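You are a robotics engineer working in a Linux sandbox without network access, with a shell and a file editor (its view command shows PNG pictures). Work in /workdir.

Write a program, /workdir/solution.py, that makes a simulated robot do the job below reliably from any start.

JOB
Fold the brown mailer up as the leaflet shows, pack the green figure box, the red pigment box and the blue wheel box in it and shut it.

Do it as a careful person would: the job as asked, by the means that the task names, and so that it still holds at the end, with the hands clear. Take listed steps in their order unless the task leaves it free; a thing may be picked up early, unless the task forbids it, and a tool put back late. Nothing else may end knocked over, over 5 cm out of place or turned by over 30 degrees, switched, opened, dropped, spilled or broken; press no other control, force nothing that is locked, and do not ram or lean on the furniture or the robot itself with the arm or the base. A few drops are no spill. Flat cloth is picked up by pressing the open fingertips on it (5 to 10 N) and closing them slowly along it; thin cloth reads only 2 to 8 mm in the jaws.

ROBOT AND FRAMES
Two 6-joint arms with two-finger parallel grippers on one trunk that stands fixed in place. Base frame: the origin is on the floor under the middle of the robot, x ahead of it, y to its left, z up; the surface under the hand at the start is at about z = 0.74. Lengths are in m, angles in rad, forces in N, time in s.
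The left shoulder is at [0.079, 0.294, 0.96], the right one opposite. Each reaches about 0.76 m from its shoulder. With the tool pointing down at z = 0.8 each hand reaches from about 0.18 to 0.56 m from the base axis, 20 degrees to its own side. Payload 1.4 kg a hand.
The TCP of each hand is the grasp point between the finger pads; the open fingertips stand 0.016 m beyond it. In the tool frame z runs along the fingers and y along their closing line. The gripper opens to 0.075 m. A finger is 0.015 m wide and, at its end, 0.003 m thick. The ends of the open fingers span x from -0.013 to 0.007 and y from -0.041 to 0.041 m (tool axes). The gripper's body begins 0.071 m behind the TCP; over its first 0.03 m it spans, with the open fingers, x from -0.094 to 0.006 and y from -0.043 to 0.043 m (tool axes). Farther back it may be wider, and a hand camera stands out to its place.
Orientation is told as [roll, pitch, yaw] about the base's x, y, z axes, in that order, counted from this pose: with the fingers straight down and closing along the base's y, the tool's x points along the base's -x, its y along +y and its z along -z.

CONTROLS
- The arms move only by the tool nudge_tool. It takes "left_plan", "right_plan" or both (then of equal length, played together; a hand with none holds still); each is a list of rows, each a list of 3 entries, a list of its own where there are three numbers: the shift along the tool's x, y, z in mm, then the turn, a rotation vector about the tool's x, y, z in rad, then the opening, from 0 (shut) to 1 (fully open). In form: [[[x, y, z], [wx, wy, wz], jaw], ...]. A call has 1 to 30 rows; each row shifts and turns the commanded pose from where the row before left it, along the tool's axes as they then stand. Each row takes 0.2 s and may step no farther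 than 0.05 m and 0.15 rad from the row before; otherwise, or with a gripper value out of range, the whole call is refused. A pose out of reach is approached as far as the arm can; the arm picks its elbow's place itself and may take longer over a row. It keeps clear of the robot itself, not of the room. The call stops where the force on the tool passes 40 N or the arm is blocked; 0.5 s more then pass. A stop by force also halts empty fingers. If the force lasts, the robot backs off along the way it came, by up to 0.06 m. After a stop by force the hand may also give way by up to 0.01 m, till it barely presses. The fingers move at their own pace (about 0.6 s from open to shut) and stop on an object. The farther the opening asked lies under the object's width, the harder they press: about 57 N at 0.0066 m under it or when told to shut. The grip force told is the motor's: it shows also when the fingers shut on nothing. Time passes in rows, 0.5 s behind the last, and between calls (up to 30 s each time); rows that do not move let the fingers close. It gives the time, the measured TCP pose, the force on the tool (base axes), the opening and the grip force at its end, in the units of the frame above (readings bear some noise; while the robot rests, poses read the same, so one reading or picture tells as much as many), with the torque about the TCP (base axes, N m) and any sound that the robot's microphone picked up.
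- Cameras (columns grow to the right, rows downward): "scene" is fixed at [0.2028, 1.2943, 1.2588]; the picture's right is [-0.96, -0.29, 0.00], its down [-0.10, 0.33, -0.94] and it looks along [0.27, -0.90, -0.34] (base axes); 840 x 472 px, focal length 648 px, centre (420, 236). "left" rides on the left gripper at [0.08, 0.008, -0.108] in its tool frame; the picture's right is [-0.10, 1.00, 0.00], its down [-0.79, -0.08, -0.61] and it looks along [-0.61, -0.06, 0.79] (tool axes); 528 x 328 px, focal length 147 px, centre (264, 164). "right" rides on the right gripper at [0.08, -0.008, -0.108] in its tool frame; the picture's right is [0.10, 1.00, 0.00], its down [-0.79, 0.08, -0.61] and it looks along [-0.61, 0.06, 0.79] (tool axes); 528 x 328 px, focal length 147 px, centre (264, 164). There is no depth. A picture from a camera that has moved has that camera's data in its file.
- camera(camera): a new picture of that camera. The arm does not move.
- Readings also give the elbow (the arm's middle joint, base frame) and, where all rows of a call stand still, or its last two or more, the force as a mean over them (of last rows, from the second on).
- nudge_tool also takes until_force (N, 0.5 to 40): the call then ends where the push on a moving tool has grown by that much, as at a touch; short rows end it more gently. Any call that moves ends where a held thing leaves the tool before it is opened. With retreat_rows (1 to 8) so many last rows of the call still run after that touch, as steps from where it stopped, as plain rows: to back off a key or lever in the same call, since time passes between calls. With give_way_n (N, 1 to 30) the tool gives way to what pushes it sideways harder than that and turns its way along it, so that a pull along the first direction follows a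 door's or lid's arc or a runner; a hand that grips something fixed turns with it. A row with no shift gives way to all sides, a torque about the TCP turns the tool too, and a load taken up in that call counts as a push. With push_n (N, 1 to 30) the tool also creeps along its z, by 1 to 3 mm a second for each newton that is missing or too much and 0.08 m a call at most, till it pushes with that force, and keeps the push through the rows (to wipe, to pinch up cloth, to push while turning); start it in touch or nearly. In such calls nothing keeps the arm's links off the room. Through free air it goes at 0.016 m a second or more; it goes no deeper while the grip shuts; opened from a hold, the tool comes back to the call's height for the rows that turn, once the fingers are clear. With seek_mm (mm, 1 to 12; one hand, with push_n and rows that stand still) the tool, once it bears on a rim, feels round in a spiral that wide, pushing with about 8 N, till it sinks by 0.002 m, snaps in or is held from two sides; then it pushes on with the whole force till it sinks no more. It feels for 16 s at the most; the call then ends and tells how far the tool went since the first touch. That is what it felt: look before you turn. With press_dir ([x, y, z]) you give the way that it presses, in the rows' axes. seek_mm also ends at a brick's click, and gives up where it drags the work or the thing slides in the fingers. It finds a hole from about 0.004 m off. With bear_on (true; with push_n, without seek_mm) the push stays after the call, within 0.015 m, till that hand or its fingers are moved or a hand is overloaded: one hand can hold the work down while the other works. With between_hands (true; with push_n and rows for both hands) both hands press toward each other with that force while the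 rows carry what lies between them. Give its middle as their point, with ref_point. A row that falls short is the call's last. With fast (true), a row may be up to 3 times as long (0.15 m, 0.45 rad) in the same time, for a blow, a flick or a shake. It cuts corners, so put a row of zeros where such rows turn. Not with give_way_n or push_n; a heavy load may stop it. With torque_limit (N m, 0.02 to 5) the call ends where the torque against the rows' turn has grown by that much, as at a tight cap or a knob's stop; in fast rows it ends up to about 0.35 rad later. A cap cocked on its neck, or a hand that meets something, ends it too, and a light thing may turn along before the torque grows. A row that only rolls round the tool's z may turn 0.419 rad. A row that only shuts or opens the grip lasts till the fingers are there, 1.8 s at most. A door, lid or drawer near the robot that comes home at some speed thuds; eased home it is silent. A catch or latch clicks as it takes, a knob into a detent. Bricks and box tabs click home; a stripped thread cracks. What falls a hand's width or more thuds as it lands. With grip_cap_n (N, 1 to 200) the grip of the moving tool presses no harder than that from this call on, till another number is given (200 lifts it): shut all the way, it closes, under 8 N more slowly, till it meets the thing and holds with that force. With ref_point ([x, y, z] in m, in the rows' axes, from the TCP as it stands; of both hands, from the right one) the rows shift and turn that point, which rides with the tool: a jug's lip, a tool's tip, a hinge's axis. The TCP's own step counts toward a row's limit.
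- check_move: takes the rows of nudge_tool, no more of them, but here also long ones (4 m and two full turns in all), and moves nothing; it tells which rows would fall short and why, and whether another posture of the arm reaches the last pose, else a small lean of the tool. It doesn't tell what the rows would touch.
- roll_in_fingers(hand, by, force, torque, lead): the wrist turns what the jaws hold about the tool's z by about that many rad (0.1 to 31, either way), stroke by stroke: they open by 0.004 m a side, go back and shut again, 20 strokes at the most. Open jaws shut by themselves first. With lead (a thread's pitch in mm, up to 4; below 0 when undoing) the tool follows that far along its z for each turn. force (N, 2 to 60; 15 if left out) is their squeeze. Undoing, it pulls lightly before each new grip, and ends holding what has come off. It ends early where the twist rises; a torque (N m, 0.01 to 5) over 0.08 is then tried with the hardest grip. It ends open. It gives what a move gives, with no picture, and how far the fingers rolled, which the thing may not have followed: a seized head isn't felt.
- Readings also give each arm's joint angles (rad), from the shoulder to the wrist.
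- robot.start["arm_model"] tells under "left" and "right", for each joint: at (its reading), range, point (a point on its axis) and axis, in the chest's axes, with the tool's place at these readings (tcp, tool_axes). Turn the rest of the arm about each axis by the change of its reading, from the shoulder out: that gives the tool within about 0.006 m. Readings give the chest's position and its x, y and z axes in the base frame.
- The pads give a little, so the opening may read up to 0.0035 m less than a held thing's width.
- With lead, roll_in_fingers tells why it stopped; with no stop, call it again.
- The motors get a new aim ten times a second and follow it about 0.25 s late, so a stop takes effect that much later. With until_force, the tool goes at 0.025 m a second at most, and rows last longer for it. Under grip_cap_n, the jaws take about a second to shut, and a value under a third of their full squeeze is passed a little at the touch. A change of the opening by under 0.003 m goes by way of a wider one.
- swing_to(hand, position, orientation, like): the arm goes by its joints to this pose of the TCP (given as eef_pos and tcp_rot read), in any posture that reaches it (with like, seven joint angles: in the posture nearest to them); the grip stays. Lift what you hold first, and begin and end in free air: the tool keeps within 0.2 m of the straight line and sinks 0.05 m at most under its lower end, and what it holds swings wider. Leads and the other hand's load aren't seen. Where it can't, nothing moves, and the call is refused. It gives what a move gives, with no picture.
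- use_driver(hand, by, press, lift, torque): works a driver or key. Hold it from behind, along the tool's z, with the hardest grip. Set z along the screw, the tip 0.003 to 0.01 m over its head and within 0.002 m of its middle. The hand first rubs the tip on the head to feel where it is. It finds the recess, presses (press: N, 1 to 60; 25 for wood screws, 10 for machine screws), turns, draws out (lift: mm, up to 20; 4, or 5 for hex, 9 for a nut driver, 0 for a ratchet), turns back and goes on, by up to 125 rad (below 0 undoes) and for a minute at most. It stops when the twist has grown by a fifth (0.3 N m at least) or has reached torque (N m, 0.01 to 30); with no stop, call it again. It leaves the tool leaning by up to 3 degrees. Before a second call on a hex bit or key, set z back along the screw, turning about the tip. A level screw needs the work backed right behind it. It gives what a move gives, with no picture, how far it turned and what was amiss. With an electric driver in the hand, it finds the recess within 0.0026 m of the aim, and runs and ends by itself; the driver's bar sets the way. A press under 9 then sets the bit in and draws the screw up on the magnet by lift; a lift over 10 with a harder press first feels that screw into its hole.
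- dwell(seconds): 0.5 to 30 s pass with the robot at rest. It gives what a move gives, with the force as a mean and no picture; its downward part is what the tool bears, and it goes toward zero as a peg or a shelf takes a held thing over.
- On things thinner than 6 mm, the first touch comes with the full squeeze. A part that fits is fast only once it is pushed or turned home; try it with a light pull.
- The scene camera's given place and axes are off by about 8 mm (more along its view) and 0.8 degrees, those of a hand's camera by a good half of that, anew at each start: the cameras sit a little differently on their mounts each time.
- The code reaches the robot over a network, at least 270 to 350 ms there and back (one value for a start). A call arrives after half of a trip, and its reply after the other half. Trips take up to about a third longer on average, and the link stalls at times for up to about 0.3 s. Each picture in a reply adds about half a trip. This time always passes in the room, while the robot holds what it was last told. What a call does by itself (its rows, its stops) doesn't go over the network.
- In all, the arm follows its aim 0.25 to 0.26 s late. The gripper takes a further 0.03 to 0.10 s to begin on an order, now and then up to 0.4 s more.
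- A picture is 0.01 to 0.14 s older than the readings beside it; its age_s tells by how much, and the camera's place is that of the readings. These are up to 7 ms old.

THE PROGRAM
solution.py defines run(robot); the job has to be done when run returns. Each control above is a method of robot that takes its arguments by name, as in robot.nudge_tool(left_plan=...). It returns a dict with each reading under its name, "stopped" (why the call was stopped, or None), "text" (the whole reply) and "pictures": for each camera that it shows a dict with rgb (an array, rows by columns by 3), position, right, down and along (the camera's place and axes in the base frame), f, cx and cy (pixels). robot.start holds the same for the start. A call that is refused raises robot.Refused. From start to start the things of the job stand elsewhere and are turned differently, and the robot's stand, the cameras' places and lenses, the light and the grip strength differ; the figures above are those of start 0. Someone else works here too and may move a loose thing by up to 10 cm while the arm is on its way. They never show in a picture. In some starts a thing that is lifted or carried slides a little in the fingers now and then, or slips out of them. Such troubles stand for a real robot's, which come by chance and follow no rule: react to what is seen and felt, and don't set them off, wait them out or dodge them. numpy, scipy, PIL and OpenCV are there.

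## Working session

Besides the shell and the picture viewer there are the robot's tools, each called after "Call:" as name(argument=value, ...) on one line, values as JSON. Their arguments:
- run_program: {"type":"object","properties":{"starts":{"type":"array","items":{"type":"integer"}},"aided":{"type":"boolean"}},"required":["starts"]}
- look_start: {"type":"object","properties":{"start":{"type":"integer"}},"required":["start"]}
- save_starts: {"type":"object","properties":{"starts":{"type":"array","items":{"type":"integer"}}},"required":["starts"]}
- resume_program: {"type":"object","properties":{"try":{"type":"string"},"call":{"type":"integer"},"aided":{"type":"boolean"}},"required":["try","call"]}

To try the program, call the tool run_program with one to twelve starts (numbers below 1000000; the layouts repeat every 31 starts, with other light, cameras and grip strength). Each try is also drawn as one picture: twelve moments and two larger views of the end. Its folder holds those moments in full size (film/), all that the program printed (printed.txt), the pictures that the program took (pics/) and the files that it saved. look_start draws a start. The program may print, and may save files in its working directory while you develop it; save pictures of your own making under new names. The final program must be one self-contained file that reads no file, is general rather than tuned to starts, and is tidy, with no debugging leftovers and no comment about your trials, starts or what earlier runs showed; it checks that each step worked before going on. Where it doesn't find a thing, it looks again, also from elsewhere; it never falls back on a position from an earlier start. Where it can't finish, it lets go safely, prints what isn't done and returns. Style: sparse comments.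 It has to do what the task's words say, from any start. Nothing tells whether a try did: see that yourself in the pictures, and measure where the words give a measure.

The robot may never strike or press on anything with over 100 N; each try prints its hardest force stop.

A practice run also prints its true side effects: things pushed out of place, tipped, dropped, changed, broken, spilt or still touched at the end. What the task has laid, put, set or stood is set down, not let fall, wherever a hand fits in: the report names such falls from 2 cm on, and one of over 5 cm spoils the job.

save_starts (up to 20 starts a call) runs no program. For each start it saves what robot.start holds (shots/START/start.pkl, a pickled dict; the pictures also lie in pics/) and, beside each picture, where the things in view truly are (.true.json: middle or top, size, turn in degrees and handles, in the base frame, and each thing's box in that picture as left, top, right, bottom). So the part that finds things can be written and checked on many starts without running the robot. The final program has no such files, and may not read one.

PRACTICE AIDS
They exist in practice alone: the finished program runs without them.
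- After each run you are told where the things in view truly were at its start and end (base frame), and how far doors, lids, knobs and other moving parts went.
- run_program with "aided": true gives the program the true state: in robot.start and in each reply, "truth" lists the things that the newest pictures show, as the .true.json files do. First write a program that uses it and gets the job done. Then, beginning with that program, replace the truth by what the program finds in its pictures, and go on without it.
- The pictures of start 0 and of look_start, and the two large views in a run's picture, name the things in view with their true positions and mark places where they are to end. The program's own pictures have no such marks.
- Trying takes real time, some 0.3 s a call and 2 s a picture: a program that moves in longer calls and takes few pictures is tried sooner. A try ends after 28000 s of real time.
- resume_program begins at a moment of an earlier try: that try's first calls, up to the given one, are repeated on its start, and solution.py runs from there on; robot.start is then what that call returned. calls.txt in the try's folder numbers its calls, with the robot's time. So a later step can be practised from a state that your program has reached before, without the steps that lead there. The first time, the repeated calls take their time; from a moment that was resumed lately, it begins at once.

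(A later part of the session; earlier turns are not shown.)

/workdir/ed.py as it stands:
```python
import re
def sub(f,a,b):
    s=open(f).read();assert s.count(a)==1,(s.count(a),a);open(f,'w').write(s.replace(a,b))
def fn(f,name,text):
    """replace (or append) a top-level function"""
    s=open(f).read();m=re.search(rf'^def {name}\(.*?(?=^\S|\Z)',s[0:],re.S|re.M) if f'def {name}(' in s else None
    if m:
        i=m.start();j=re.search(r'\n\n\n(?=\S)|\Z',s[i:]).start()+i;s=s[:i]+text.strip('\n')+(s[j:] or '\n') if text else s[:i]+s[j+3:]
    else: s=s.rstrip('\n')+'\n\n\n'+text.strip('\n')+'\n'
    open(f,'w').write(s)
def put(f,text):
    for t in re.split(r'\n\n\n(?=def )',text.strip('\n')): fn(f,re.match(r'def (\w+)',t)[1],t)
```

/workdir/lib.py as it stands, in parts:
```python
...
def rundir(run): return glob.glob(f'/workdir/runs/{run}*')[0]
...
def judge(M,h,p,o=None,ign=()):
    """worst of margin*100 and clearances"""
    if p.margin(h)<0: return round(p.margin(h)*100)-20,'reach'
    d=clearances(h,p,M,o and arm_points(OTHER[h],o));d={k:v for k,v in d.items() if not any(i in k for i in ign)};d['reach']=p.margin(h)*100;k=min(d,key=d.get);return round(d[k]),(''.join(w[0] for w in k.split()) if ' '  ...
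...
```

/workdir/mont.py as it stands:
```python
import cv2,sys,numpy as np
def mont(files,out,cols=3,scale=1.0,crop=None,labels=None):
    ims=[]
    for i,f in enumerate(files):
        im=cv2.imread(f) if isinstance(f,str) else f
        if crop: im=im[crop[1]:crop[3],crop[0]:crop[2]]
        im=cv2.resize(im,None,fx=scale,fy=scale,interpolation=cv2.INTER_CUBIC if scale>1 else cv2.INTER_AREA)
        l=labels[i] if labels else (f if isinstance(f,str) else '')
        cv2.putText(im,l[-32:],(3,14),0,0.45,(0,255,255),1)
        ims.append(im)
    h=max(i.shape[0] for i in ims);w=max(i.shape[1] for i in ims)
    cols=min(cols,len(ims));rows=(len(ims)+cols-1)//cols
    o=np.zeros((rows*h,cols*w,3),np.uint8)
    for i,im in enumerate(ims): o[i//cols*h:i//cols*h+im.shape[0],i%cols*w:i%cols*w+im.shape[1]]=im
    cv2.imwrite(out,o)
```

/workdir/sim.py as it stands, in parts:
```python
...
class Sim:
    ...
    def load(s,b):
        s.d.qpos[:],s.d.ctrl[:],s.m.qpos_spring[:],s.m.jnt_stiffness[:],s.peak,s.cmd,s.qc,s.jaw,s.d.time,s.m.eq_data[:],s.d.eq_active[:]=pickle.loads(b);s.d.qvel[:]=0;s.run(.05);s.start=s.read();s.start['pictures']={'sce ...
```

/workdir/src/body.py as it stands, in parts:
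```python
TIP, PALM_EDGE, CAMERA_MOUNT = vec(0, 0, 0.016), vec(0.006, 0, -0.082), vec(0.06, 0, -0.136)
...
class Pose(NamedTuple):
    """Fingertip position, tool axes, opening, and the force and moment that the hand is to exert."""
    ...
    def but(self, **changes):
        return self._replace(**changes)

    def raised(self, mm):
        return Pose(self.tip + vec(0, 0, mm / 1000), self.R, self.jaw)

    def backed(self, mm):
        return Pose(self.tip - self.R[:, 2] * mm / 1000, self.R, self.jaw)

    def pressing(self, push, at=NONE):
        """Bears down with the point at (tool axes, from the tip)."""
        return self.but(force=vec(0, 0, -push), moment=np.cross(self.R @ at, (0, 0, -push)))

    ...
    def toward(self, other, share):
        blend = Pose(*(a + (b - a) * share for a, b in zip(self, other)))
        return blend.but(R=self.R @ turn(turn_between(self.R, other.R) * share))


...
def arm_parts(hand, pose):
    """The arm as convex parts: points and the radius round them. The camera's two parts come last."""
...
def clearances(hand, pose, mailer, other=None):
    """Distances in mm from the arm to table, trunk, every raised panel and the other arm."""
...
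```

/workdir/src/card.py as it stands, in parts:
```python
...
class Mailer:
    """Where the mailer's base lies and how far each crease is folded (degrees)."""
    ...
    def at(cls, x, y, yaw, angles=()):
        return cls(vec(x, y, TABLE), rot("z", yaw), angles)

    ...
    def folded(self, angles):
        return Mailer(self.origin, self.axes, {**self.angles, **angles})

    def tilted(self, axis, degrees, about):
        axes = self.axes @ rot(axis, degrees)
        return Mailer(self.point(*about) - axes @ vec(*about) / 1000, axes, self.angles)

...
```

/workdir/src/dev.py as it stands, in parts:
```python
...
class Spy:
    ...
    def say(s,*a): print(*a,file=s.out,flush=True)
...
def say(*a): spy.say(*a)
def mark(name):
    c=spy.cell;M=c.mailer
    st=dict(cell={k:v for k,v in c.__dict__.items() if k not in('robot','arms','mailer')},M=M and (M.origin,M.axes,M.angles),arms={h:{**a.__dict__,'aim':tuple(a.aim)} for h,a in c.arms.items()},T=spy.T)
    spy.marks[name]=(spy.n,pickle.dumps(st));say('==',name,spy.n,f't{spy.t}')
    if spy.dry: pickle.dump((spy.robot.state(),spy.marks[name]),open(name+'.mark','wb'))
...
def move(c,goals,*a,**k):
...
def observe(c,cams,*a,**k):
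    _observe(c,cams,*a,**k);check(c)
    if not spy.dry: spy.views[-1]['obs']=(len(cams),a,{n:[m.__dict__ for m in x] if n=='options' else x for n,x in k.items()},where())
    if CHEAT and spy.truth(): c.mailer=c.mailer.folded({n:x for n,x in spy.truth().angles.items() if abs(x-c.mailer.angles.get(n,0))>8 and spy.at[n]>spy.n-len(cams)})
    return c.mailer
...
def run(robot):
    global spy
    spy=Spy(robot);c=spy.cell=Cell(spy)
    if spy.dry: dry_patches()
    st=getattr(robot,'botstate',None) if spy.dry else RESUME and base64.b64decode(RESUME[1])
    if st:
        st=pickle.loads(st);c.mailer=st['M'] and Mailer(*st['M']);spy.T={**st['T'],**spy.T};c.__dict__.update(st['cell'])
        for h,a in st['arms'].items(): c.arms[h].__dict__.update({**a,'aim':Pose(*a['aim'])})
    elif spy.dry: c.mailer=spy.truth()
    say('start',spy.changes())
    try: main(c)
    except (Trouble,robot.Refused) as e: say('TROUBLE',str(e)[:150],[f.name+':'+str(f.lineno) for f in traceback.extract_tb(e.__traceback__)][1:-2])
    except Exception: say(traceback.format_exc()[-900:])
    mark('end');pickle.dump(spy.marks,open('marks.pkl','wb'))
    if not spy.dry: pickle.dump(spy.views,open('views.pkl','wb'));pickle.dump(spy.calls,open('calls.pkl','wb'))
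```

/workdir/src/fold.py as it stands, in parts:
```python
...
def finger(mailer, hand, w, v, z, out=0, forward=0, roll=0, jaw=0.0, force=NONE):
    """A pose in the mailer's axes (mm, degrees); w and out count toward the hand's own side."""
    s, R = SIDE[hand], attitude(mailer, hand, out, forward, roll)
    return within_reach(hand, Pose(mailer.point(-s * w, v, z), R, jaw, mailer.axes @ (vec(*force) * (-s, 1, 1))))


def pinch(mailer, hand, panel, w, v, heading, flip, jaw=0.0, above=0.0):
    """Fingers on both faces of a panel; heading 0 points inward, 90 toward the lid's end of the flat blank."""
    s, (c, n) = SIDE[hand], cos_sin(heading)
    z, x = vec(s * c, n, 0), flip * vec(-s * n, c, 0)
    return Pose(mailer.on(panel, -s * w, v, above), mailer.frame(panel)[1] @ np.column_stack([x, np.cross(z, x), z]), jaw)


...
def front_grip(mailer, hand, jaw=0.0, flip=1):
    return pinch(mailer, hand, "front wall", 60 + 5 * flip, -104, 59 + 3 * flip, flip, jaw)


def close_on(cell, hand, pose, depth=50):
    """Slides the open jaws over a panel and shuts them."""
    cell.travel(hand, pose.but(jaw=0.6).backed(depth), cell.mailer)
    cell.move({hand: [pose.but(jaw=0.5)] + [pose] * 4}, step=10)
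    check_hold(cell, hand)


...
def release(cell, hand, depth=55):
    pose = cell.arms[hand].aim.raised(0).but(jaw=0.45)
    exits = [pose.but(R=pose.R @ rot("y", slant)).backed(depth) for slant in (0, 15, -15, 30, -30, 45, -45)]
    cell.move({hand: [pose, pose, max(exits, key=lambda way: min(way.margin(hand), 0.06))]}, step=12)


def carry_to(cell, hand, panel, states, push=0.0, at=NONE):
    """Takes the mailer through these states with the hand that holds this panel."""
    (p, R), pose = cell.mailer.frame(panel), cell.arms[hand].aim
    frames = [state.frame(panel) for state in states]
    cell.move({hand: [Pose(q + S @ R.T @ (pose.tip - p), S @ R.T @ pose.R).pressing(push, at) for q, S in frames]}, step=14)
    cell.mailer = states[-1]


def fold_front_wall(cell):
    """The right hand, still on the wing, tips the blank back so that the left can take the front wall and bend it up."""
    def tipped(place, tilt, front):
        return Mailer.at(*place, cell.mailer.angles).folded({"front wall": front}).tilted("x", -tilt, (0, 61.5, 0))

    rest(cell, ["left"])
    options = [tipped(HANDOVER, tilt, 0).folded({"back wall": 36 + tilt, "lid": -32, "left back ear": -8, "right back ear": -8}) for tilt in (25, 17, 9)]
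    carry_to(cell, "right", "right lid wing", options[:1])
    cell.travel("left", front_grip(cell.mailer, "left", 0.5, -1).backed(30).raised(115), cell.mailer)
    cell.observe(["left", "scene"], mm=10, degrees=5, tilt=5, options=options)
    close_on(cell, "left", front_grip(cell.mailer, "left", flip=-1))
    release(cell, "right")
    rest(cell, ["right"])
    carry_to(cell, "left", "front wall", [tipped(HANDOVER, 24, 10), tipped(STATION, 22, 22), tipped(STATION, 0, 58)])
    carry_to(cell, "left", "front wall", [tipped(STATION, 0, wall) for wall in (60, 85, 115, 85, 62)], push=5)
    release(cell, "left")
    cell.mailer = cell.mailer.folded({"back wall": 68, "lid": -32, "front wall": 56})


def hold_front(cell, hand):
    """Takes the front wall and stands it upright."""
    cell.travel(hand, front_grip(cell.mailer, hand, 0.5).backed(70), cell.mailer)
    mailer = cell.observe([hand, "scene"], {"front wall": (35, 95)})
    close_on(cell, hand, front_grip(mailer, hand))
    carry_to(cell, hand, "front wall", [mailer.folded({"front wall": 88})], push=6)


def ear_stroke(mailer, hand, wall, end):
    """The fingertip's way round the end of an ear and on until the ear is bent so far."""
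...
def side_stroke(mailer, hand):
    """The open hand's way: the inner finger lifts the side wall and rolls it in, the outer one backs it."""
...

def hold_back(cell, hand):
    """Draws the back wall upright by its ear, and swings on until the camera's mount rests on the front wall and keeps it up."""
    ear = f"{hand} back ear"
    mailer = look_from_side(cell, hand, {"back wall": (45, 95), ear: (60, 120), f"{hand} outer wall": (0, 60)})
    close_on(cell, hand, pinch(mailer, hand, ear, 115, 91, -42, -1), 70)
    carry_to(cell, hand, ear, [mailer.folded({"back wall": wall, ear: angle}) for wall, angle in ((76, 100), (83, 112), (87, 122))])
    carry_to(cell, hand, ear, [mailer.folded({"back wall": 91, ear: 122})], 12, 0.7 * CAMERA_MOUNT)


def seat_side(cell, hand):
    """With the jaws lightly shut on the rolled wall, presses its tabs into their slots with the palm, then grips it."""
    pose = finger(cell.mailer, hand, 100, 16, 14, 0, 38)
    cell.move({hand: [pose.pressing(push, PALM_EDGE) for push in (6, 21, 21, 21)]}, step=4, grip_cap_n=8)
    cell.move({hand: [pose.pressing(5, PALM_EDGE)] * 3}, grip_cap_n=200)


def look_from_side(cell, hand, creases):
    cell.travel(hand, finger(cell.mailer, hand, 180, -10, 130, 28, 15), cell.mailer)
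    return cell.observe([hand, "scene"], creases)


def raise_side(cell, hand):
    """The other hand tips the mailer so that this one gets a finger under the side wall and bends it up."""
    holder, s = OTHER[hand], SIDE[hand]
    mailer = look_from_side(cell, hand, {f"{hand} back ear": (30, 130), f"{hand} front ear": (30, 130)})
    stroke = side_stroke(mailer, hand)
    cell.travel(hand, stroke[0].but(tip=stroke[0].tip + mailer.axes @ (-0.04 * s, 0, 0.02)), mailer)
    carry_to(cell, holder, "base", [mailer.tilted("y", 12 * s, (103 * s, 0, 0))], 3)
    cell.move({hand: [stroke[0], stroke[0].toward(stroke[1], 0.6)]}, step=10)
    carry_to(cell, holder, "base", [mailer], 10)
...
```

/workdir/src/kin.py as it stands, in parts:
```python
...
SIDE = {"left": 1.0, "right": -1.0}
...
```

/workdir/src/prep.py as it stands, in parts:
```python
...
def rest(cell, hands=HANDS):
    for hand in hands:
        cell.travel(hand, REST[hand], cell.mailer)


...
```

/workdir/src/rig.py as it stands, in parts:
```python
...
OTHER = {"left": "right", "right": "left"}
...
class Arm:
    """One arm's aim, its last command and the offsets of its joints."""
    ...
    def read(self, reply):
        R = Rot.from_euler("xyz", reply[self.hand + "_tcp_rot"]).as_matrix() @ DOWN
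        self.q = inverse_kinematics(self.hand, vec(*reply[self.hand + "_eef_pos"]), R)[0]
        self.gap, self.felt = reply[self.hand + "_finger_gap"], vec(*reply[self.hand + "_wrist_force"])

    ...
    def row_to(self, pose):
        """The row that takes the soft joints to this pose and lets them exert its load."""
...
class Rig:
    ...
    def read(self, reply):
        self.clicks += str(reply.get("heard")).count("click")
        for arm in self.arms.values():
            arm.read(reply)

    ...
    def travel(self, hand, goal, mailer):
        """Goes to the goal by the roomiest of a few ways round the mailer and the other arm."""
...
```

Call:
resume_program(try="055_start21", call=192, aided=true)

```text
start 21: the program ran to its end; ended at 626 s after 64 calls; force stops 0; side effects: mailer front is still touched; mailer right front ear is still touched; mailer left back ear is still touched; picture: runs/066_start21/film.png
truly, at the start (base frame, m): brown mailer middle [0.433, 0.253, 0.741], turned -86.0 degrees; green figure box middle [0.36, -0.09, 0.748], turned -18.0 degrees; brown mailer inside top [0.437, 0.253, 0.743], turned -86.0 degrees; red pigment box middle [0.724, -0.081, 0.748], turned 67.0 degrees; blue wheel box middle [0.598, -0.004, 0.748], turned -85.0 degrees; brown mailer front wall middle [0.335, 0.246, 0.741], turned to 0.0 degrees (shut 90.0, open 0.0); brown mailer left front ear middle [0.327, 0.373, 0.741], turned to -0.0 degrees (shut 90.0, open 0.0); brown mailer right front ear middle [0.346, 0.118, 0.741], turned to -0.0 degrees (shut 90.0, open 0.0); brown mailer left outer wall middle [0.423, 0.392, 0.741], turned to 0.0 degrees (shut 90.0, open 0.0); brown mailer right outer wall middle [0.443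, 0.113, 0.741], turned to 0.0 degrees (shut 90.0, open 0.0); brown mailer left wall top middle [0.42, 0.432, 0.741], turned to 0.0 degrees (shut 90.0, open 0.0); brown mailer back wall middle [0.531, 0.26, 0.741], turned to -0.0 degrees (shut 90.0, open 0.0); brown mailer right wall top middle [0.446, 0.073, 0.741], turned to 0.0 degrees (shut 90.0, open 0.0); brown mailer right inner wall middle [0.449, 0.034, 0.741], turned to 0.0 degrees (shut 90.0, open 0.0); brown mailer left inner wall middle [0.417, 0.471, 0.741], turned to 0.0 degrees (shut 90.0, open 0.0); brown mailer left back ear middle [0.52, 0.387, 0.741], turned to 0.0 degrees (shut 90.0, open 0.0)
truly, at the end (base frame, m): brown mailer middle [0.464, 0.027, 0.741], turned -92.0 degrees; green figure box middle [0.351, -0.327, 0.748], turned 0.0 degrees; brown mailer inside top [0.468, 0.027, 0.743], turned -92.0 degrees; red pigment box middle [0.57, -0.326, 0.748], turned 0.0 degrees; blue wheel box middle [0.459, -0.326, 0.748], turned -2.0 degrees; brown mailer left back ear middle [0.503, 0.111, 0.776], turned to 122.6 degrees (shut 90.0, open 0.0); brown mailer right front ear middle [0.421, -0.071, 0.78], turned to 90.5 degrees (shut 90.0, open 0.0); brown mailer right back ear middle [0.493, -0.082, 0.776], turned to 73.0 degrees (shut 90.0, open 0.0); brown mailer right outer wall middle [0.459, -0.113, 0.742], turned to 0.1 degrees (shut 90.0, open 0.0); brown mailer left outer wall middle [0.469, 0.167, 0.742], turned to 0.0 degrees (shut 90.0, open 0.0); brown mailer left front ear middle [0.428, 0.129, 0.78], turned to 89.6 degrees (shut 90.0, open 0.0); brown mailer right wall top middle [0.457, -0.152, 0.742], turned to 0.9 degrees (shut 90.0, open 0.0); brown mailer back wall middle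 [0.524, 0.025, 0.778], turned to 92.3 degrees (shut 90.0, open 0.0); brown mailer left lid wing middle [0.554, 0.144, 0.868], turned to 0.1 degrees (shut 90.0, open 0.0); brown mailer left wall top middle [0.47, 0.207, 0.742], turned to 0.9 degrees (shut 90.0, open 0.0); brown mailer front wall middle [0.397, 0.03, 0.777], turned to 81.5 degrees (shut 90.0, open 0.0)
truly, parts that move: brown mailer front wall turns from 90 (shut) to 0 (open) degrees: 0 at the start, 0 to 88.1 on the way, 81.5 at the end; brown mailer left front ear turns from 90 (shut) to 0 (open) degrees: -0 at the start, -0 to 166.1 on the way, 89.6 at the end; brown mailer right front ear turns from 90 (shut) to 0 (open) degrees: -0 at the start, -0 to 167.4 on the way, 90.5 at the end; brown mailer left outer wall turns from 90 (shut) to 0 (open) degrees: 0 at the start, 0 to 2.4 on the way, 0 at the end; brown mailer right outer wall turns from 90 (shut) to 0 (open) degrees: 0 at the start, 0 to 35.7 on the way, 0.1 at the end; brown mailer left wall top turns from 90 (shut) to 0 (open) degrees: 0 at the start, 0 to 5.1 on the way, 0.9 at the end; brown mailer back wall turns from 90 (shut) to 0 (open) degrees: -0 at the start, -0 to 92.3 on the way, 92.3 at the end; brown mailer right wall top turns from 90 (shut) to 0 (open) degrees: 0 at the start, 0 to 8.4 on the way, 0.9 at the end
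```

```bash
cd /workdir && ./lg 70
```

```text
# runs/066_start21
start fw:53 bw:58 lbe:-12 rbe:-12 l:-30 rlw:11 M:449,20,-93,1
 est-true 0.7,5.6,0.3 bw+4 s0.94
carry_to L-65,-61,43 e-0,2,-1 F-1,-1,6 g2.1 fw:88 M:451,19,-93,1
 est-true -0.5,3.7,-0.1 lwt+4 s0.92
fold_ear R84,-56,88 e-1,0,-1 F-1,1,-1 rfe:92
 est-true -0.1,3.9,0.5 lwt+3 s0.94
fold_ear R73,5,94 e1,1,-0 F-0,0,-2 lbe:-13 rbe:75
== a 213 t512.0
 est-true -0.2,3.3,0.4 lwt+4 s0.91
raise_side R275,0,44 e-1,0,1 F-1,-1,-0 g9.1 bw:60
carry_to L-74,-62,55 e3,3,4 F2,-1,5 g2.4 low:2 lwt:5 M:451,20,-93,8
raise_side R234,1,-27 e1,1,-2 F1,-1,-1 g28 row:7 rwt:4 riw:4 lbe:-10 M:452,24,-93,8
carry_to L-65,-61,36 e-6,3,0 F-2,-1,14 g2.1 row:19 lwt:1 rwt:8 riw:8 M:452,27,-93,0
raise_side R251,-3,84 e-0,0,0 F-0,-2,1 g40 row:36 rwt:1 riw:1
release L-93,-67,92 e-0,-1,-1 F1,-1,-0 g34 fw:53 low:-0 M:462,26,-94,0
 est-true -1.3,5.3,0.6 lwt+3 s0.93
carry_to R62,-59,45 e-3,4,1 F-1,-2,6 g2.1 fw:86 M:464,27,-94,0
 est-true 0.5,5.6,1.0 lwt+4 rwt-3 s0.93
fold_ear L-84,-58,89 e0,-2,0 F1,1,-0 lfe:90 M:462,28,-93,0
 est-true 1.4,4.5,0.9 lwt+4 rwt-3 lbe-3 rbe-3 s0.92
fold_ear L-74,4,94 e-1,0,1 F-1,0,-0 bw:56 lbe:54
== e 240 t583.7
 est-true 1.2,5.6,0.9 lwt+4 rwt-3 lbe+4 rbe-4 s0.93
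close_on L-106,69,34 e2,2,1 F0,0,1 g2.1 lbe:58
carry_to L-92,51,34 e-0,0,2 F-1,-1,1 g2.1 row:23 bw:86 lbe:122
carry_to L-92,50,34 e-0,1,3 F0,-1,11 g2.1 row:0 bw:92 rbe:73
release R93,-72,89 e2,-3,-3 F0,0,-0 g34 fw:82
== i 248 t601.8
 est-true -1.7,2.7,0.8 lwt+5 s0.85
 TXT the right forearm leant on something, up to 4 N
roll_side R99,-2,23 e-0,-2,-3 F-1,1,-2 g8 
== u 254 t619.6
seat_side R95,4,13 e-5,-12,-1 F-0,-3,29 g2.4 M:464,27,-92,0
seat_side R97,4,12 e-3,-12,-2 F1,-6,13 g1.8 
Traceback (most recent call last):
  File "solution.py", line 1247, in run
    try: main(c)
         ~~~~^^^
  File "solution.py", line 1255, in main
    spy.quiet=1;hold_front(c,"left");fold_ear(c,"right","front");fold_ear(c,"right","back");mark("a");raise_side(c,"right");release(c,"left");hold_front(c,"right");fold_ear(c,"left","front");fold_ear(c,"left","back");mark("e");spy.quiet=0;hold_back(c,"left");release(c,"right");mark("i");roll_side(c,"right");mark("u");seat_side(c,"right");assert c.clicks
                                                                                                                                                                                                                                                                                                                                                           ^^^^^^^^
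AssertionError

== end 256 t625.5
```

```bash
cd /workdir
python - <<'E'
from ed import *
sub('src/dev.py',"say(traceback.format_exc()[-900:])","say(repr(sys.exc_info()[1]),[f.name+':'+str(f.lineno) for f in traceback.extract_tb(sys.exc_info()[2])][1:])")
fn('src/fold.py','raise_side','')
put('src/fold.py','''def hold_back(cell, hand):
    """Draws the back wall upright by its ear, and swings on until the camera's mount rests on the front wall and keeps it up."""
    ear = f"{hand} back ear"
    mailer = look_from_side(cell, hand, {"back wall": (45, 95), ear: (20, 120)})
    close_on(cell, hand, pinch(mailer, hand, ear, 115, 91, -39, -1), 70)
    carry_to(cell, hand, ear, [mailer.folded({"back wall": wall, ear: angle}) for wall, angle in ((70, 70), (76, 100), (83, 114), (87, 126))])
    carry_to(cell, hand, ear, [mailer.folded({"back wall": 91, ear: 126})], 12, 0.7 * CAMERA_MOUNT)


def fold_ear(cell, hand, wall, end=167):
    ear = f"{hand} {wall} ear"
    stroke = ear_stroke(look_from_side(cell, hand, {ear: (-50, 120)}), hand, wall, end)
    cell.travel(hand, stroke[0].raised(25), cell.mailer)
    cell.move({hand: stroke + [stroke[-1].raised(0), stroke[-2].backed(55)]}, step=10)
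    cell.mailer = cell.mailer.folded({ear: 0.6 * end - 10})


def roll_side(cell, hand):
    """The other hand tips the mailer so that this one gets a finger under the side wall, raises it and rolls it in."""
    holder, s = OTHER[hand], SIDE[hand]
    mailer = look_from_side(cell, hand, {f"{hand} back ear": (30, 130), f"{hand} front ear": (30, 130)})
    stroke, holding = side_stroke(mailer, hand), cell.arms[holder].aim
    cell.travel(hand, stroke[0].but(tip=stroke[0].tip + mailer.axes @ (-0.04 * s, 0, 0.02)), mailer)
    carry_to(cell, holder, "base", [mailer.tilted("y", 12 * s, (103 * s, 0, 0))], 8, 0.4 * CAMERA_MOUNT)
    cell.move({hand: [stroke[0], stroke[0].toward(stroke[1], 0.6)]}, step=10)
    cell.move({holder: holding}, step=10)
    cell.move({hand: stroke[1:] + stroke[-1:]}, step=7)
    cell.mailer = mailer.folded({f"{hand} {panel}": 90 for panel in ("outer wall", "wall top", "inner wall", "front ear", "back ear")})
''')
E
cat > seq1 <<'E'
spy.quiet=1;rest(c,["left"]);hold_front(c,"right");fold_ear(c,"left","front");fold_ear(c,"left","back",120);mark("e");hold_back(c,"left");release(c,"right");mark("h");fold_ear(c,"right","front");fold_ear(c,"right","back");mark("i");spy.quiet=0;roll_side(c,"right");mark("u");seat_side(c,"right");assert c.clicks
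mark("r");spy.quiet=1;release(c,"left");fold_ear(c,"left","back");mark("s");spy.quiet=0;roll_side(c,"left");seat_side(c,"left");release(c,"left");release(c,"right");rest(c);c.observe(["left","right","scene"])
E
./x "$(cat seq1)" -r 055:f
```

```text
resume 055_start21 192
```

Call:
resume_program(try="055_start21", call=192, aided=true)

```text
start 21: the program ran to its end; ended at 528 s after 29 calls; force stops 0; side effects: mailer front is still touched; mailer left back ear is still touched; picture: runs/067_start21/film.png
truly, at the start (base frame, m): brown mailer middle [0.433, 0.253, 0.741], turned -86.0 degrees; green figure box middle [0.36, -0.09, 0.748], turned -18.0 degrees; brown mailer inside top [0.437, 0.253, 0.743], turned -86.0 degrees; red pigment box middle [0.724, -0.081, 0.748], turned 67.0 degrees; blue wheel box middle [0.598, -0.004, 0.748], turned -85.0 degrees; brown mailer front wall middle [0.335, 0.246, 0.741], turned to 0.0 degrees (shut 90.0, open 0.0); brown mailer left front ear middle [0.327, 0.373, 0.741], turned to -0.0 degrees (shut 90.0, open 0.0); brown mailer right front ear middle [0.346, 0.118, 0.741], turned to -0.0 degrees (shut 90.0, open 0.0); brown mailer left outer wall middle [0.423, 0.392, 0.741], turned to 0.0 degrees (shut 90.0, open 0.0); brown mailer right outer wall middle [0.443, 0.113, 0.741], turned to 0.0 degrees (shut 90.0, open 0.0); brown mailer left wall top middle [0.42, 0.432, 0.741], turned to 0.0 degrees (shut 90.0, open 0.0); brown mailer back wall middle [0.531, 0.26, 0.741], turned to -0.0 degrees (shut 90.0, open 0.0); brown mailer right wall top middle [0.446, 0.073, 0.741], turned to 0.0 degrees (shut 90.0, open 0.0); brown mailer right inner wall middle [0.449, 0.034, 0.741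], turned to 0.0 degrees (shut 90.0, open 0.0); brown mailer left inner wall middle [0.417, 0.471, 0.741], turned to 0.0 degrees (shut 90.0, open 0.0); brown mailer left back ear middle [0.52, 0.387, 0.741], turned to 0.0 degrees (shut 90.0, open 0.0)
truly, at the end (base frame, m): brown mailer middle [0.449, 0.022, 0.741], turned -92.0 degrees; green figure box middle [0.351, -0.327, 0.748], turned 0.0 degrees; brown mailer inside top [0.453, 0.022, 0.743], turned -92.0 degrees; red pigment box middle [0.57, -0.326, 0.748], turned 0.0 degrees; blue wheel box middle [0.459, -0.326, 0.748], turned -2.0 degrees; brown mailer left back ear middle [0.49, 0.104, 0.776], turned to 126.3 degrees (shut 90.0, open 0.0); brown mailer right front ear middle [0.381, -0.103, 0.777], turned to 0.1 degrees (shut 90.0, open 0.0); brown mailer left front ear middle [0.418, 0.123, 0.778], turned to 89.6 degrees (shut 90.0, open 0.0); brown mailer front wall middle [0.386, 0.024, 0.778], turned to 87.3 degrees (shut 90.0, open 0.0); brown mailer left outer wall middle [0.455, 0.162, 0.742], turned to 0.3 degrees (shut 90.0, open 0.0); brown mailer back wall middle [0.509, 0.019, 0.778], turned to 92.4 degrees (shut 90.0, open 0.0); brown mailer left lid wing middle [0.541, 0.138, 0.867], turned to -0.6 degrees (shut 90.0, open 0.0); brown mailer right outer wall middle [0.444, -0.118, 0.742], turned to 0.1 degrees (shut 90.0, open 0.0); brown mailer left wall top middle [0.456, 0.201, 0.742], turned to 0.1 degrees (shut 90.0, open 0.0); brown mailer lid middle [0.536, 0.018, 0.867], turned to -30.8 degrees (shut 90.0, open 0.0); brown mailer right wall top middle [0.442, -0.158, 0.742], turned to -0.0 degrees (shut 90.0, open 0.0)
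truly, parts that move: brown mailer front wall turns from 90 (shut) to 0 (open) degrees: 0 at the start, 0 to 88 on the way, 87.3 at the end; brown mailer left front ear turns from 90 (shut) to 0 (open) degrees: -0 at the start, -0 to 165.8 on the way, 89.6 at the end; brown mailer right front ear turns from 90 (shut) to 0 (open) degrees: -0 at the start, -0 to 0.1 on the way, 0.1 at the end; brown mailer left outer wall turns from 90 (shut) to 0 (open) degrees: 0 at the start, 0 to 0.5 on the way, 0.3 at the end; brown mailer right outer wall turns from 90 (shut) to 0 (open) degrees: 0 at the start, 0 to 0.1 on the way, 0.1 at the end; brown mailer left wall top turns from 90 (shut) to 0 (open) degrees: 0 at the start, 0 to 0.1 on the way, 0.1 at the end; brown mailer back wall turns from 90 (shut) to 0 (open) degrees: -0 at the start, -0 to 92.4 on the way, 92.4 at the end; brown mailer right wall top turns from 90 (shut) to 0 (open) degrees: 0 at the start, 0 to 0 on the way, -0 at the end
```

```bash
cd /workdir && ./lg 70
```

```text
# runs/067_start21
start fw:53 bw:58 lbe:-12 rbe:-12 l:-30 rlw:11 M:449,20,-93,1
 est-true 0.9,5.7,-0.2 s0.93
carry_to R63,-62,43 e-2,1,-1 F-0,-1,4 g2.1 fw:88
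 est-true 0.5,5.5,0.5 s0.92
fold_ear L-85,-58,88 e-0,-2,0 F0,1,-1 lfe:90
 est-true 1.0,6.0,0.3 s0.93
fold_ear L-114,-13,91 e1,-2,-0 F0,1,-1 bw:68 lbe:40 M:448,22,-92,0
== e 213 t510.1
 est-true 1.5,4.8,0.3 s0.94
carry_to L-89,50,34 e1,-0,2 F-1,-1,1 g2.1 bw:86 lbe:126
carry_to L-90,50,34 e1,1,3 F2,-1,11 g2.1 bw:92
 TXT right hand out of reach, approached as far as the arm can: row 2 (row 2: the arm would meet the other arm; short by 0.006 m and 0.017 rad)
 TXT the right forearm leant on something, up to 7 N
TROUBLE an arm fell short ['main:1246', 'release:1043']
== end 221 t528.2
```

```bash
cd /workdir && cat > /tmp/a.py <<'E'
exec(open('/workdir/lib.py').read())
st=pickle.loads(pickle.load(open(rundir('067')+'/marks.pkl','rb'))['e'][1]);M=Mailer(*st['M'])
m=M.folded({'back wall':91,'left back ear':126});p=pinch(m,'left','left back ear',115,91,-39,-1).pressing(12,.7*CAMERA_MOUNT)
A=Arm('left');A.aim=p;A.command=(p.tip,p.R);A.row_to(p);cmd=Pose(A.command[0]+A.command[1]@TIP,A.command[1])
N='hand wrist motor fore f1 f2 f3 f4 palm stalk cam'.split()
def near(a,b):
    d=[(round((cdist(x,y).min()-r-s)*1e3),N[i],N[j]) for i,(x,r) in enumerate(arm_parts('left',a)) for j,(y,s) in enumerate(arm_parts('right',b))];return sorted(d)[:2]
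for w,h in ((65,62),(80,62),(88,62),(80,50),(88,50),(80,40),(88,40)):
    g=pinch(m,'right','front wall',w,-104,h,1,.45);g0=pinch(m.folded({'front wall':52}),'right','front wall',w,-104,h,1,.5)
    print(w,h,near(p,g),near(cmd,g),judge(m,'right',g,ign=('front',)),judge(m,'right',g0,ign=('front',)))
E
python /tmp/a.py
```

```text
65 62 [(1, 'motor', 'palm'), (9, 'motor', 'f4')] [(-13, 'motor', 'palm'), (-10, 'motor', 'f4')] (41, 'table') (20, 'table')
80 62 [(13, 'motor', 'palm'), (19, 'motor', 'f4')] [(-1, 'motor', 'palm'), (2, 'motor', 'f4')] (41, 'table') (20, 'table')
88 62 [(20, 'motor', 'palm'), (25, 'motor', 'f4')] [(6, 'motor', 'palm'), (8, 'motor', 'f4')] (41, 'table') (20, 'table')
80 50 [(30, 'motor', 'palm'), (33, 'motor', 'f4')] [(18, 'motor', 'f4'), (19, 'motor', 'palm')] (40, 'table') (19, 'table')
88 50 [(37, 'motor', 'palm'), (39, 'motor', 'f4')] [(25, 'motor', 'f4'), (27, 'motor', 'palm')] (40, 'table') (19, 'table')
80 40 [(45, 'cam', 'f1'), (46, 'motor', 'f4')] [(35, 'motor', 'f4'), (39, 'motor', 'palm')] (39, 'table') (19, 'table')
88 40 [(53, 'cam', 'f1'), (53, 'motor', 'f4')] [(43, 'motor', 'f4'), (47, 'motor', 'palm')] (39, 'table') (19, 'table')
```

```bash
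cd /workdir && cat >> /tmp/a.py <<'E'
print()
for w,v,h in ((74,-116,47),(70,-117,42),(66,-117,38),(72,-120,40)):
    g=pinch(m,'right','front wall',w,v,h,1,.45);print(w,v,h,near(p,g),near(cmd,g),round(clearances('right',g.but(jaw=0.),m.folded({'right front ear':90}))['right front ear']))
E
python /tmp/a.py | tail -4
```

```text
74 -116 47 [(24, 'motor', 'palm'), (25, 'motor', 'f4')] [(16, 'motor', 'f4'), (20, 'motor', 'palm')] 4
70 -117 42 [(29, 'motor', 'f4'), (29, 'motor', 'palm')] [(22, 'motor', 'f4'), (27, 'motor', 'palm')] 4
66 -117 38 [(32, 'motor', 'f4'), (33, 'motor', 'palm')] [(25, 'motor', 'f4'), (31, 'motor', 'palm')] 3
72 -120 40 [(32, 'motor', 'f4'), (33, 'motor', 'palm')] [(28, 'motor', 'f4'), (33, 'motor', 'palm')] 5
```

```bash
cd /workdir && python - <<'E'
from ed import *
put('src/fold.py','''def front_grip(mailer, jaw=0.0):
    return pinch(mailer, "left", "front wall", 55, -104, 56, -1, jaw)


def hold_front(cell, hand):
    """Takes the front wall and stands it upright."""
    def grip():
        return pinch(cell.mailer, hand, "front wall", 73, -117, 40, 1)

    cell.travel(hand, grip().but(jaw=0.5).backed(75), cell.mailer)
    mailer = cell.observe([hand, "scene"], {"front wall": (35, 95)})
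    close_on(cell, hand, grip())
    carry_to(cell, hand, "front wall", [mailer.folded({"front wall": 88})], push=6)
''')
sub('src/fold.py','front_grip(cell.mailer, "left", 0.5, -1)','front_grip(cell.mailer, 0.5)')
sub('src/fold.py','front_grip(cell.mailer, "left", flip=-1)','front_grip(cell.mailer)')
E
./x "$(cat seq1)" -r 055:f
```

```text
resume 055_start21 192
```

Call:
resume_program(try="055_start21", call=192, aided=true)

```text
start 21: the program ran to its end; ended at 562 s after 40 calls; force stops 0; side effects: mailer front is still touched; mailer right back ear is still touched; mailer left back ear is still touched; picture: runs/068_start21/film.png
truly, at the start (base frame, m): brown mailer middle [0.433, 0.253, 0.741], turned -86.0 degrees; green figure box middle [0.36, -0.09, 0.748], turned -18.0 degrees; brown mailer inside top [0.437, 0.253, 0.743], turned -86.0 degrees; red pigment box middle [0.724, -0.081, 0.748], turned 67.0 degrees; blue wheel box middle [0.598, -0.004, 0.748], turned -85.0 degrees; brown mailer front wall middle [0.335, 0.246, 0.741], turned to 0.0 degrees (shut 90.0, open 0.0); brown mailer left front ear middle [0.327, 0.373, 0.741], turned to -0.0 degrees (shut 90.0, open 0.0); brown mailer right front ear middle [0.346, 0.118, 0.741], turned to -0.0 degrees (shut 90.0, open 0.0); brown mailer left outer wall middle [0.423, 0.392, 0.741], turned to 0.0 degrees (shut 90.0, open 0.0); brown mailer right outer wall middle [0.443, 0.113, 0.741], turned to 0.0 degrees (shut 90.0, open 0.0); brown mailer left wall top middle [0.42, 0.432, 0.741], turned to 0.0 degrees (shut 90.0, open 0.0); brown mailer back wall middle [0.531, 0.26, 0.741], turned to -0.0 degrees (shut 90.0, open 0.0); brown mailer right wall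 top middle [0.446, 0.073, 0.741], turned to 0.0 degrees (shut 90.0, open 0.0); brown mailer right inner wall middle [0.449, 0.034, 0.741], turned to 0.0 degrees (shut 90.0, open 0.0); brown mailer left inner wall middle [0.417, 0.471, 0.741], turned to 0.0 degrees (shut 90.0, open 0.0); brown mailer left back ear middle [0.52, 0.387, 0.741], turned to 0.0 degrees (shut 90.0, open 0.0)
truly, at the end (base frame, m): brown mailer middle [0.461, 0.032, 0.741], turned -88.0 degrees; green figure box middle [0.351, -0.327, 0.748], turned 0.0 degrees; brown mailer inside top [0.465, 0.033, 0.743], turned -88.0 degrees; red pigment box middle [0.57, -0.326, 0.748], turned 0.0 degrees; blue wheel box middle [0.459, -0.326, 0.748], turned -2.0 degrees; brown mailer left back ear middle [0.495, 0.118, 0.776], turned to 124.1 degrees (shut 90.0, open 0.0); brown mailer right back ear middle [0.502, -0.049, 0.776], turned to 128.6 degrees (shut 90.0, open 0.0); brown mailer left front ear middle [0.422, 0.132, 0.778], turned to 89.3 degrees (shut 90.0, open 0.0); brown mailer left outer wall middle [0.456, 0.172, 0.742], turned to 0.1 degrees (shut 90.0, open 0.0); brown mailer right front ear middle [0.418, -0.091, 0.778], turned to 37.0 degrees (shut 90.0, open 0.0); brown mailer right outer wall middle [0.465, -0.107, 0.742], turned to 0.0 degrees (shut 90.0, open 0.0); brown mailer back wall middle [0.521, 0.034, 0.778], turned to 92.1 degrees (shut 90.0, open 0.0); brown mailer right lid wing middle [0.547, -0.084, 0.87], turned to 11.0 degrees (shut 90.0, open 0.0); brown mailer left lid wing middle [0.544, 0.155, 0.867], turned to 0.1 degrees (shut 90.0, open 0.0); brown mailer left wall top middle [0.455, 0.212, 0.742], turned to 0.1 degrees (shut 90.0, open 0.0); brown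 mailer right wall top middle [0.466, -0.147, 0.742], turned to 0.2 degrees (shut 90.0, open 0.0)
truly, parts that move: brown mailer front wall turns from 90 (shut) to 0 (open) degrees: 0 at the start, 0 to 87.7 on the way, 86.7 at the end; brown mailer left front ear turns from 90 (shut) to 0 (open) degrees: -0 at the start, -0 to 166.4 on the way, 89.3 at the end; brown mailer right front ear turns from 90 (shut) to 0 (open) degrees: -0 at the start, -0 to 74.7 on the way, 37 at the end; brown mailer left outer wall turns from 90 (shut) to 0 (open) degrees: 0 at the start, 0 to 0.5 on the way, 0.1 at the end; brown mailer right outer wall turns from 90 (shut) to 0 (open) degrees: 0 at the start, 0 to 0.1 on the way, 0 at the end; brown mailer left wall top turns from 90 (shut) to 0 (open) degrees: 0 at the start, 0 to 0.1 on the way, 0.1 at the end; brown mailer back wall turns from 90 (shut) to 0 (open) degrees: -0 at the start, -0 to 92.6 on the way, 92.1 at the end; brown mailer right wall top turns from 90 (shut) to 0 (open) degrees: 0 at the start, 0 to 0.2 on the way, 0.2 at the end
```

```bash
cd /workdir && ./lg 70
```

```text
# runs/068_start21
start fw:53 bw:58 lbe:-12 rbe:-12 l:-30 rlw:11 M:449,20,-93,1
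 est-true 1.8,5.5,-0.2 s0.91
carry_to R73,-62,55 e0,1,-2 F-0,1,5 g2.4 fw:88 M:451,22,-93,1
 est-true 0.4,5.7,0.5 s0.96
fold_ear L-84,-57,89 e1,-0,0 F1,1,-1 lfe:90 M:449,23,-92,1
 est-true 1.0,5.1,0.2 lwt+3 s0.94
fold_ear L-115,-10,92 e0,1,1 F1,1,-1 bw:64 lbe:55
== e 213 t512.2
 est-true 0.8,5.7,0.9 s0.92
close_on L-107,65,34 e2,1,1 F0,1,0 g2.1 M:451,22,-93,0
carry_to L-91,51,33 e-0,1,2 F-1,-1,2 g2.1 bw:86 lbe:126
carry_to L-90,50,34 e1,2,3 F0,0,10 g2.1 bw:91
== h 221 t530.4
 est-true -0.7,3.5,0.7 s0.87
fold_ear R86,-58,87 e1,-2,-2 F-1,0,1 rfe:37 M:460,32,-88,0
 est-true -0.2,4.6,-0.2 rfe+54 s0.79
fold_ear R173,99,60 e1,0,0 F-0,-2,0 rbe:-15
 TXT right hand out of reach, approached as far as the arm can: row 28 (row 28: the arm would meet the other arm; short by 0.005 m and 0.017 rad)
fold_ear R78,29,50 e0,0,0 F1,-1,0 rbe:129
TROUBLE an arm fell short ['main:1249', 'fold_ear:1104']
== end 232 t561.8
```

```bash
cd /workdir && cat >> lib.py <<'E'
PN='hand wrist motor fore f1 f2 f3 f4 palm stalk cam'.split()
def near(a,b,n=1):
    """closest parts of left pose a and right pose b"""
    return sorted((round((cdist(x,y).min()-r-s)*1e3),PN[i],PN[j]) for i,(x,r) in enumerate(arm_parts('left',a)) for j,(y,s) in enumerate(arm_parts('right',b)))[:n]
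def commanded(h,p):
    A=Arm(h);A.aim=p;A.command=(p.tip,p.R);A.row_to(p);return Pose(A.command[0]+A.command[1]@TIP,A.command[1],p.jaw)
def state(run,m):
    st=pickle.loads(pickle.load(open(rundir(run)+'/marks.pkl','rb'))[m][1]);return Mailer(*st['M']),{h:Pose(*a['aim']) for h,a in st['arms'].items()}
E
cat > /tmp/a.py <<'E'
exec(open('/workdir/lib.py').read())
M,_=state('068','e')
for yaw in (-93,-80,-105):
  m=Mailer.at(.45,.025,yaw,M.angles).folded({'back wall':91,'left back ear':126});p=pinch(m,'left','left back ear',115,91,-39,-1).pressing(12,.7*CAMERA_MOUNT);cmd=commanded('left',p)
  print(yaw,[(*near(p,g)[0],near(cmd,g)[0][0]) for g in side_stroke(m,'right')[5:]])
  print('  rbe',[(*near(p,g)[0],near(cmd,g)[0][0]) for g in ear_stroke(m,'right','back',167)[-4:]])
E
python /tmp/a.py
```

```text
-93 [(51, 'motor', 'f3', 43), (37, 'motor', 'f3', 28), (28, 'motor', 'motor', 18), (-1, 'motor', 'motor', 16), (-15, 'motor', 'motor', 10), (-7, 'motor', 'motor', 17)]
  rbe [(58, 'motor', 'palm', 47), (19, 'motor', 'motor', 17), (6, 'motor', 'motor', 5), (1, 'motor', 'motor', 3)]
-80 [(30, 'motor', 'f3', 25), (15, 'motor', 'f3', 11), (10, 'motor', 'palm', 2), (5, 'motor', 'palm', 1), (-6, 'motor', 'motor', -3), (2, 'motor', 'motor', 6)]
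  rbe [(37, 'motor', 'palm', 29), (5, 'motor', 'palm', 0), (-1, 'motor', 'hand', -12), (-4, 'motor', 'hand', -14)]
-105 [(65, 'motor', 'f3', 56), (54, 'motor', 'f3', 42), (26, 'motor', 'motor', 33), (-2, 'motor', 'motor', 16), (-14, 'motor', 'motor', 1), (-6, 'motor', 'motor', 9)]
  rbe [(66, 'motor', 'motor', 62), (15, 'motor', 'motor', 30), (0, 'motor', 'motor', 19), (-5, 'motor', 'motor', 18)]
```

```bash
cd /workdir && cat > /tmp/a.py <<'E'
exec(open('/workdir/lib.py').read())
M,_=state('068','e')
for x,y,yaw in ((.45,.025,-93),(.45,.07,-93),(.45,-.0,-93),(.50,.025,-93),(.5,.025,-85)):
 for e,w,v,h in ((126,115,91,-39),(118,113,83,-35)):
  m=Mailer.at(x,y,yaw,M.angles).folded({'back wall':91,'left back ear':e,'front wall':88});p=pinch(m,'left','left back ear',w,v,h,-1).pressing(12,.7*CAMERA_MOUNT);cmd=commanded('left',p)
  o=[]
  for f,tv in ((5,-35),(15,-25),(25,-15),(34,0),(34,-12),(42,0),(50,12)):
    g=finger(m,'right',92,tv,25,0,f,jaw=.37);d=clearances('right',g,m)
    o.append(f"{near(p,g)[0][0]}/{near(cmd,g)[0][0]}({min(d[k] for k in('front wall','back wall','lid','right lid wing')):.0f})")
  print(x,y,yaw,e,*o)
E
python /tmp/a.py
```

```text
0.45 0.025 -93 126 -8/14(14) -18/11(19) -19/10(18) -13/12(20) -8/13(10) 2/12(9) 10/11(5)
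0.45 0.025 -93 118 17/36(14) 6/31(19) -2/26(18) -2/24(20) -2/23(10) 3/24(9) 10/25(5)
0.45 0.07 -93 126 -9/10(14) -20/4(19) -19/3(18) -13/6(20) -7/9(10) 2/14(9) 10/17(5)
0.45 0.07 -93 118 17/35(14) 4/26(19) -3/20(18) -3/18(20) -2/18(10) 3/19(9) 11/22(5)
0.45 -0.0 -93 126 -7/17(14) -16/15(19) -17/13(18) -12/12(20) -8/10(10) 2/9(9) 11/8(5)
0.45 -0.0 -93 118 17/32(14) 7/31(19) 0/29(18) -1/28(20) -1/27(10) 3/26(9) 10/25(5)
0.5 0.025 -93 126 -2/21(14) -12/18(19) -13/18(18) -8/18(20) -4/15(10) 6/15(9) 15/14(5)
0.5 0.025 -93 118 22/37(14) 12/36(19) 4/35(18) 4/33(20) 4/32(10) 8/32(9) 15/31(5)
0.5 0.025 -85 126 -2/14(14) -8/11(19) -9/8(18) -6/7(20) -2/6(10) 6/6(9) 15/6(5)
0.5 0.025 -85 118 20/27(14) 13/26(19) 9/25(18) 7/25(20) 7/23(10) 10/22(9) 16/23(5)
```

```bash
cd /workdir && cat calls.py | head -20; for r in 052 058 059 060 061 062; do grep -B3 -A1 -i click runs/${r}*/log.txt | cut -c1-170; echo "-- $r"; done
```

```text
import sys;exec(open('/workdir/lib.py').read())
run,a,b,h=sys.argv[1:5];ks=sys.argv[5].split(',')
for n,r,aim in pickle.load(open(rundir(run)+'/calls.pkl','rb')):
    if int(a)<=n<=int(b): print(n,r['t'],'jaw%.1f'%(aim[h][2]*75),r[h+'_finger_gap'],r[h+'_finger_force'],*[f"{k}:{t['now']}" for t in r.get('truth',[]) if 'now' in t for k in [''.join(w[0] for w in t['name'].split()[2:])] if k in ks])
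-- 052
-- 058
roll_side R231,-2,-24 e-1,-2,0 F1,1,-1 g28 row:7 rwt:4 riw:3
carry_to L-90,22,39 e1,3,5 F3,-0,15 g2.1 low:1 row:20 rwt:10 riw:9 M:441,25,-92,1
roll_side R95,4,25 e-4,4,5 F-0,0,13 g9.5 rfe:90 row:90 rwt:68 riw:112 rbe:90
 TXT heard: click, click
 TXT stopped in row 1 (right hand): the held thing left the tool; the commanded pose is now the measured one
-- 059
-- 060
-- 061
-- 062
```

```bash
cd /workdir && tail -4 runs/058*/log.txt | cut -c1-150; for r in 059 060 061 062; do echo "-- $r"; grep -E "roll_side|seat|TXT|TROU" runs/${r}*/log.txt | tail -9| cut -c1-150;  done; grep -n "def seat_side" -A12 old/*.py | head -40
```

```text
close_on R76,-53,89 e-2,1,1 F1,-0,2 g46 rwt:45 riw:69
close_on R60,-38,79 e5,20,35 F6,-2,16 rfe:120 row:58 rwt:33 riw:84 rbe:113
TROUBLE the right hand has no hold of the card ['main:1255', 'hold_front:1072']
== end 262 t642.5
-- 059
roll_side R231,-2,-24 e-1,-2,0 F1,1,-1 g28 row:7 rwt:4 riw:3
roll_side R95,4,25 e-4,4,5 F-0,0,13 g9.5 rfe:90 row:90 rwt:68 riw:112 rbe:90
 TXT heard: click, click
 TXT stopped in row 1 (right hand): the held thing left the tool; the commanded pose is now the measured one
roll_side L-97,23,40 e2,4,4 F-0,1,16 g2.1 R100,-5,15 e2,-5,-4 F-0,-0,-1 g30 lfe:90 rwt:82 riw:97
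roll_side L-230,-4,-29 e2,-4,-5 F-0,0,-2 g28 low:4 lwt:2
roll_side L-98,-6,29 e1,-6,9 F1,-7,25 g18 lfe:90 low:-3 lwt:159 liw:1 lbe:91
roll_side L-97,-5,22 e1,-5,3 F1,-2,5 g30 lfe:99 low:-0 liw:6 lbe:98
seat_side L-117,-51,30 e-17,-51,-46 F-0,0,0 lfe:90 lwt:92 liw:1 lbe:82
-- 060
roll_side L-231,-1,-24 e1,-1,0 F-1,2,-1 g28 rfe:92
roll_side L-94,-14,50 e-7,-14,-15 F-0,-1,-1 g70 
roll_side L-99,-6,27 e-11,-6,-8 F0,-1,0 g41 
roll_side L-100,-6,10 e-2,-6,-9 F1,3,5 g8.8 lfe:90
roll_side L-100,8,18 e-0,-14,0 F-1,-9,24 g8.8 
roll_side L-100,8,15 e0,-14,5 F-4,-13,33 g9.1 
 TXT stopped in row 2 (left hand): the force on the tool passed its limit at 42 N (the readings are from after the stop); the commanded pose is now th
roll_side L-100,10,20 e0,0,0 F-1,1,1 g8.8 
TROUBLE stopped in row 2 (left hand): the force on the tool passed its limit at 42 N (the readings are from after the stop); the commanded pose is now
-- 061
roll_side R232,-1,-25 e-0,-1,-1 F1,1,-1 g28 row:7 rwt:4 riw:3 M:444,27,-91,11
roll_side R97,5,37 e-2,5,10 F2,-3,6 g8.4 row:90 rwt:65 riw:114 rbe:90 rlw:7
seat_side R99,9,34 e-3,5,8 F1,-3,28 g8 
seat_side R99,11,35 e-0,3,0 F1,-2,7 g8 
roll_side L-233,0,-26 e-1,0,-2 F-0,1,-0 g28 low:6 lwt:3 liw:3
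roll_side L-94,3,35 e5,3,8 F-4,-4,10 g19 lfe:90 low:90 lwt:89 liw:76 lbe:90
seat_side L-94,3,32 e5,3,5 F-2,-4,28 g18 lwt:85 liw:82
seat_side L-92,5,36 e2,2,4 F-5,-4,14 g17 lwt:80 liw:88
-- 062
roll_side R231,0,-26 e-1,0,-2 F0,1,-1 g28 row:7 rwt:4 riw:3 M:453,29,-89,11
roll_side R89,40,83 e-10,40,58 F2,-4,13 g8.4 rfe:92 row:90 rwt:22 riw:72 lbe:86 rlw:5 M:466,30,-83,0
 TXT stopped in row 13 (right hand): the arm was blocked; the commanded pose is now the measured one
seat_side R49,79,83 e0,0,0 F0,-0,4 row:82 riw:78 rbe:89
TROUBLE stopped in row 13 (right hand): the arm was blocked; the commanded pose is now the measured one ['main:1257', 'seat_side:1161']
224:def seat_side(cell, hand):
225-    """With the jaws lightly shut on the rolled wall, presses its tabs into their slots with the palm, then grips it."""
226-    pose = finger(cell.mailer, hand, 100, 16, 14, 0, 38)
227-    presses = [pose.but(force=vec(0, 0, -push), moment=np.cross(pose.R @ PALM_EDGE, (0, 0, -push))) for push in (6, 21, 21, 21, 3)]
228-    cell.move({hand: presses[:-1]}, step=4, grip_cap_n=8)
229-    cell.move({hand: presses[-1:] * 3}, grip_cap_n=200)
```

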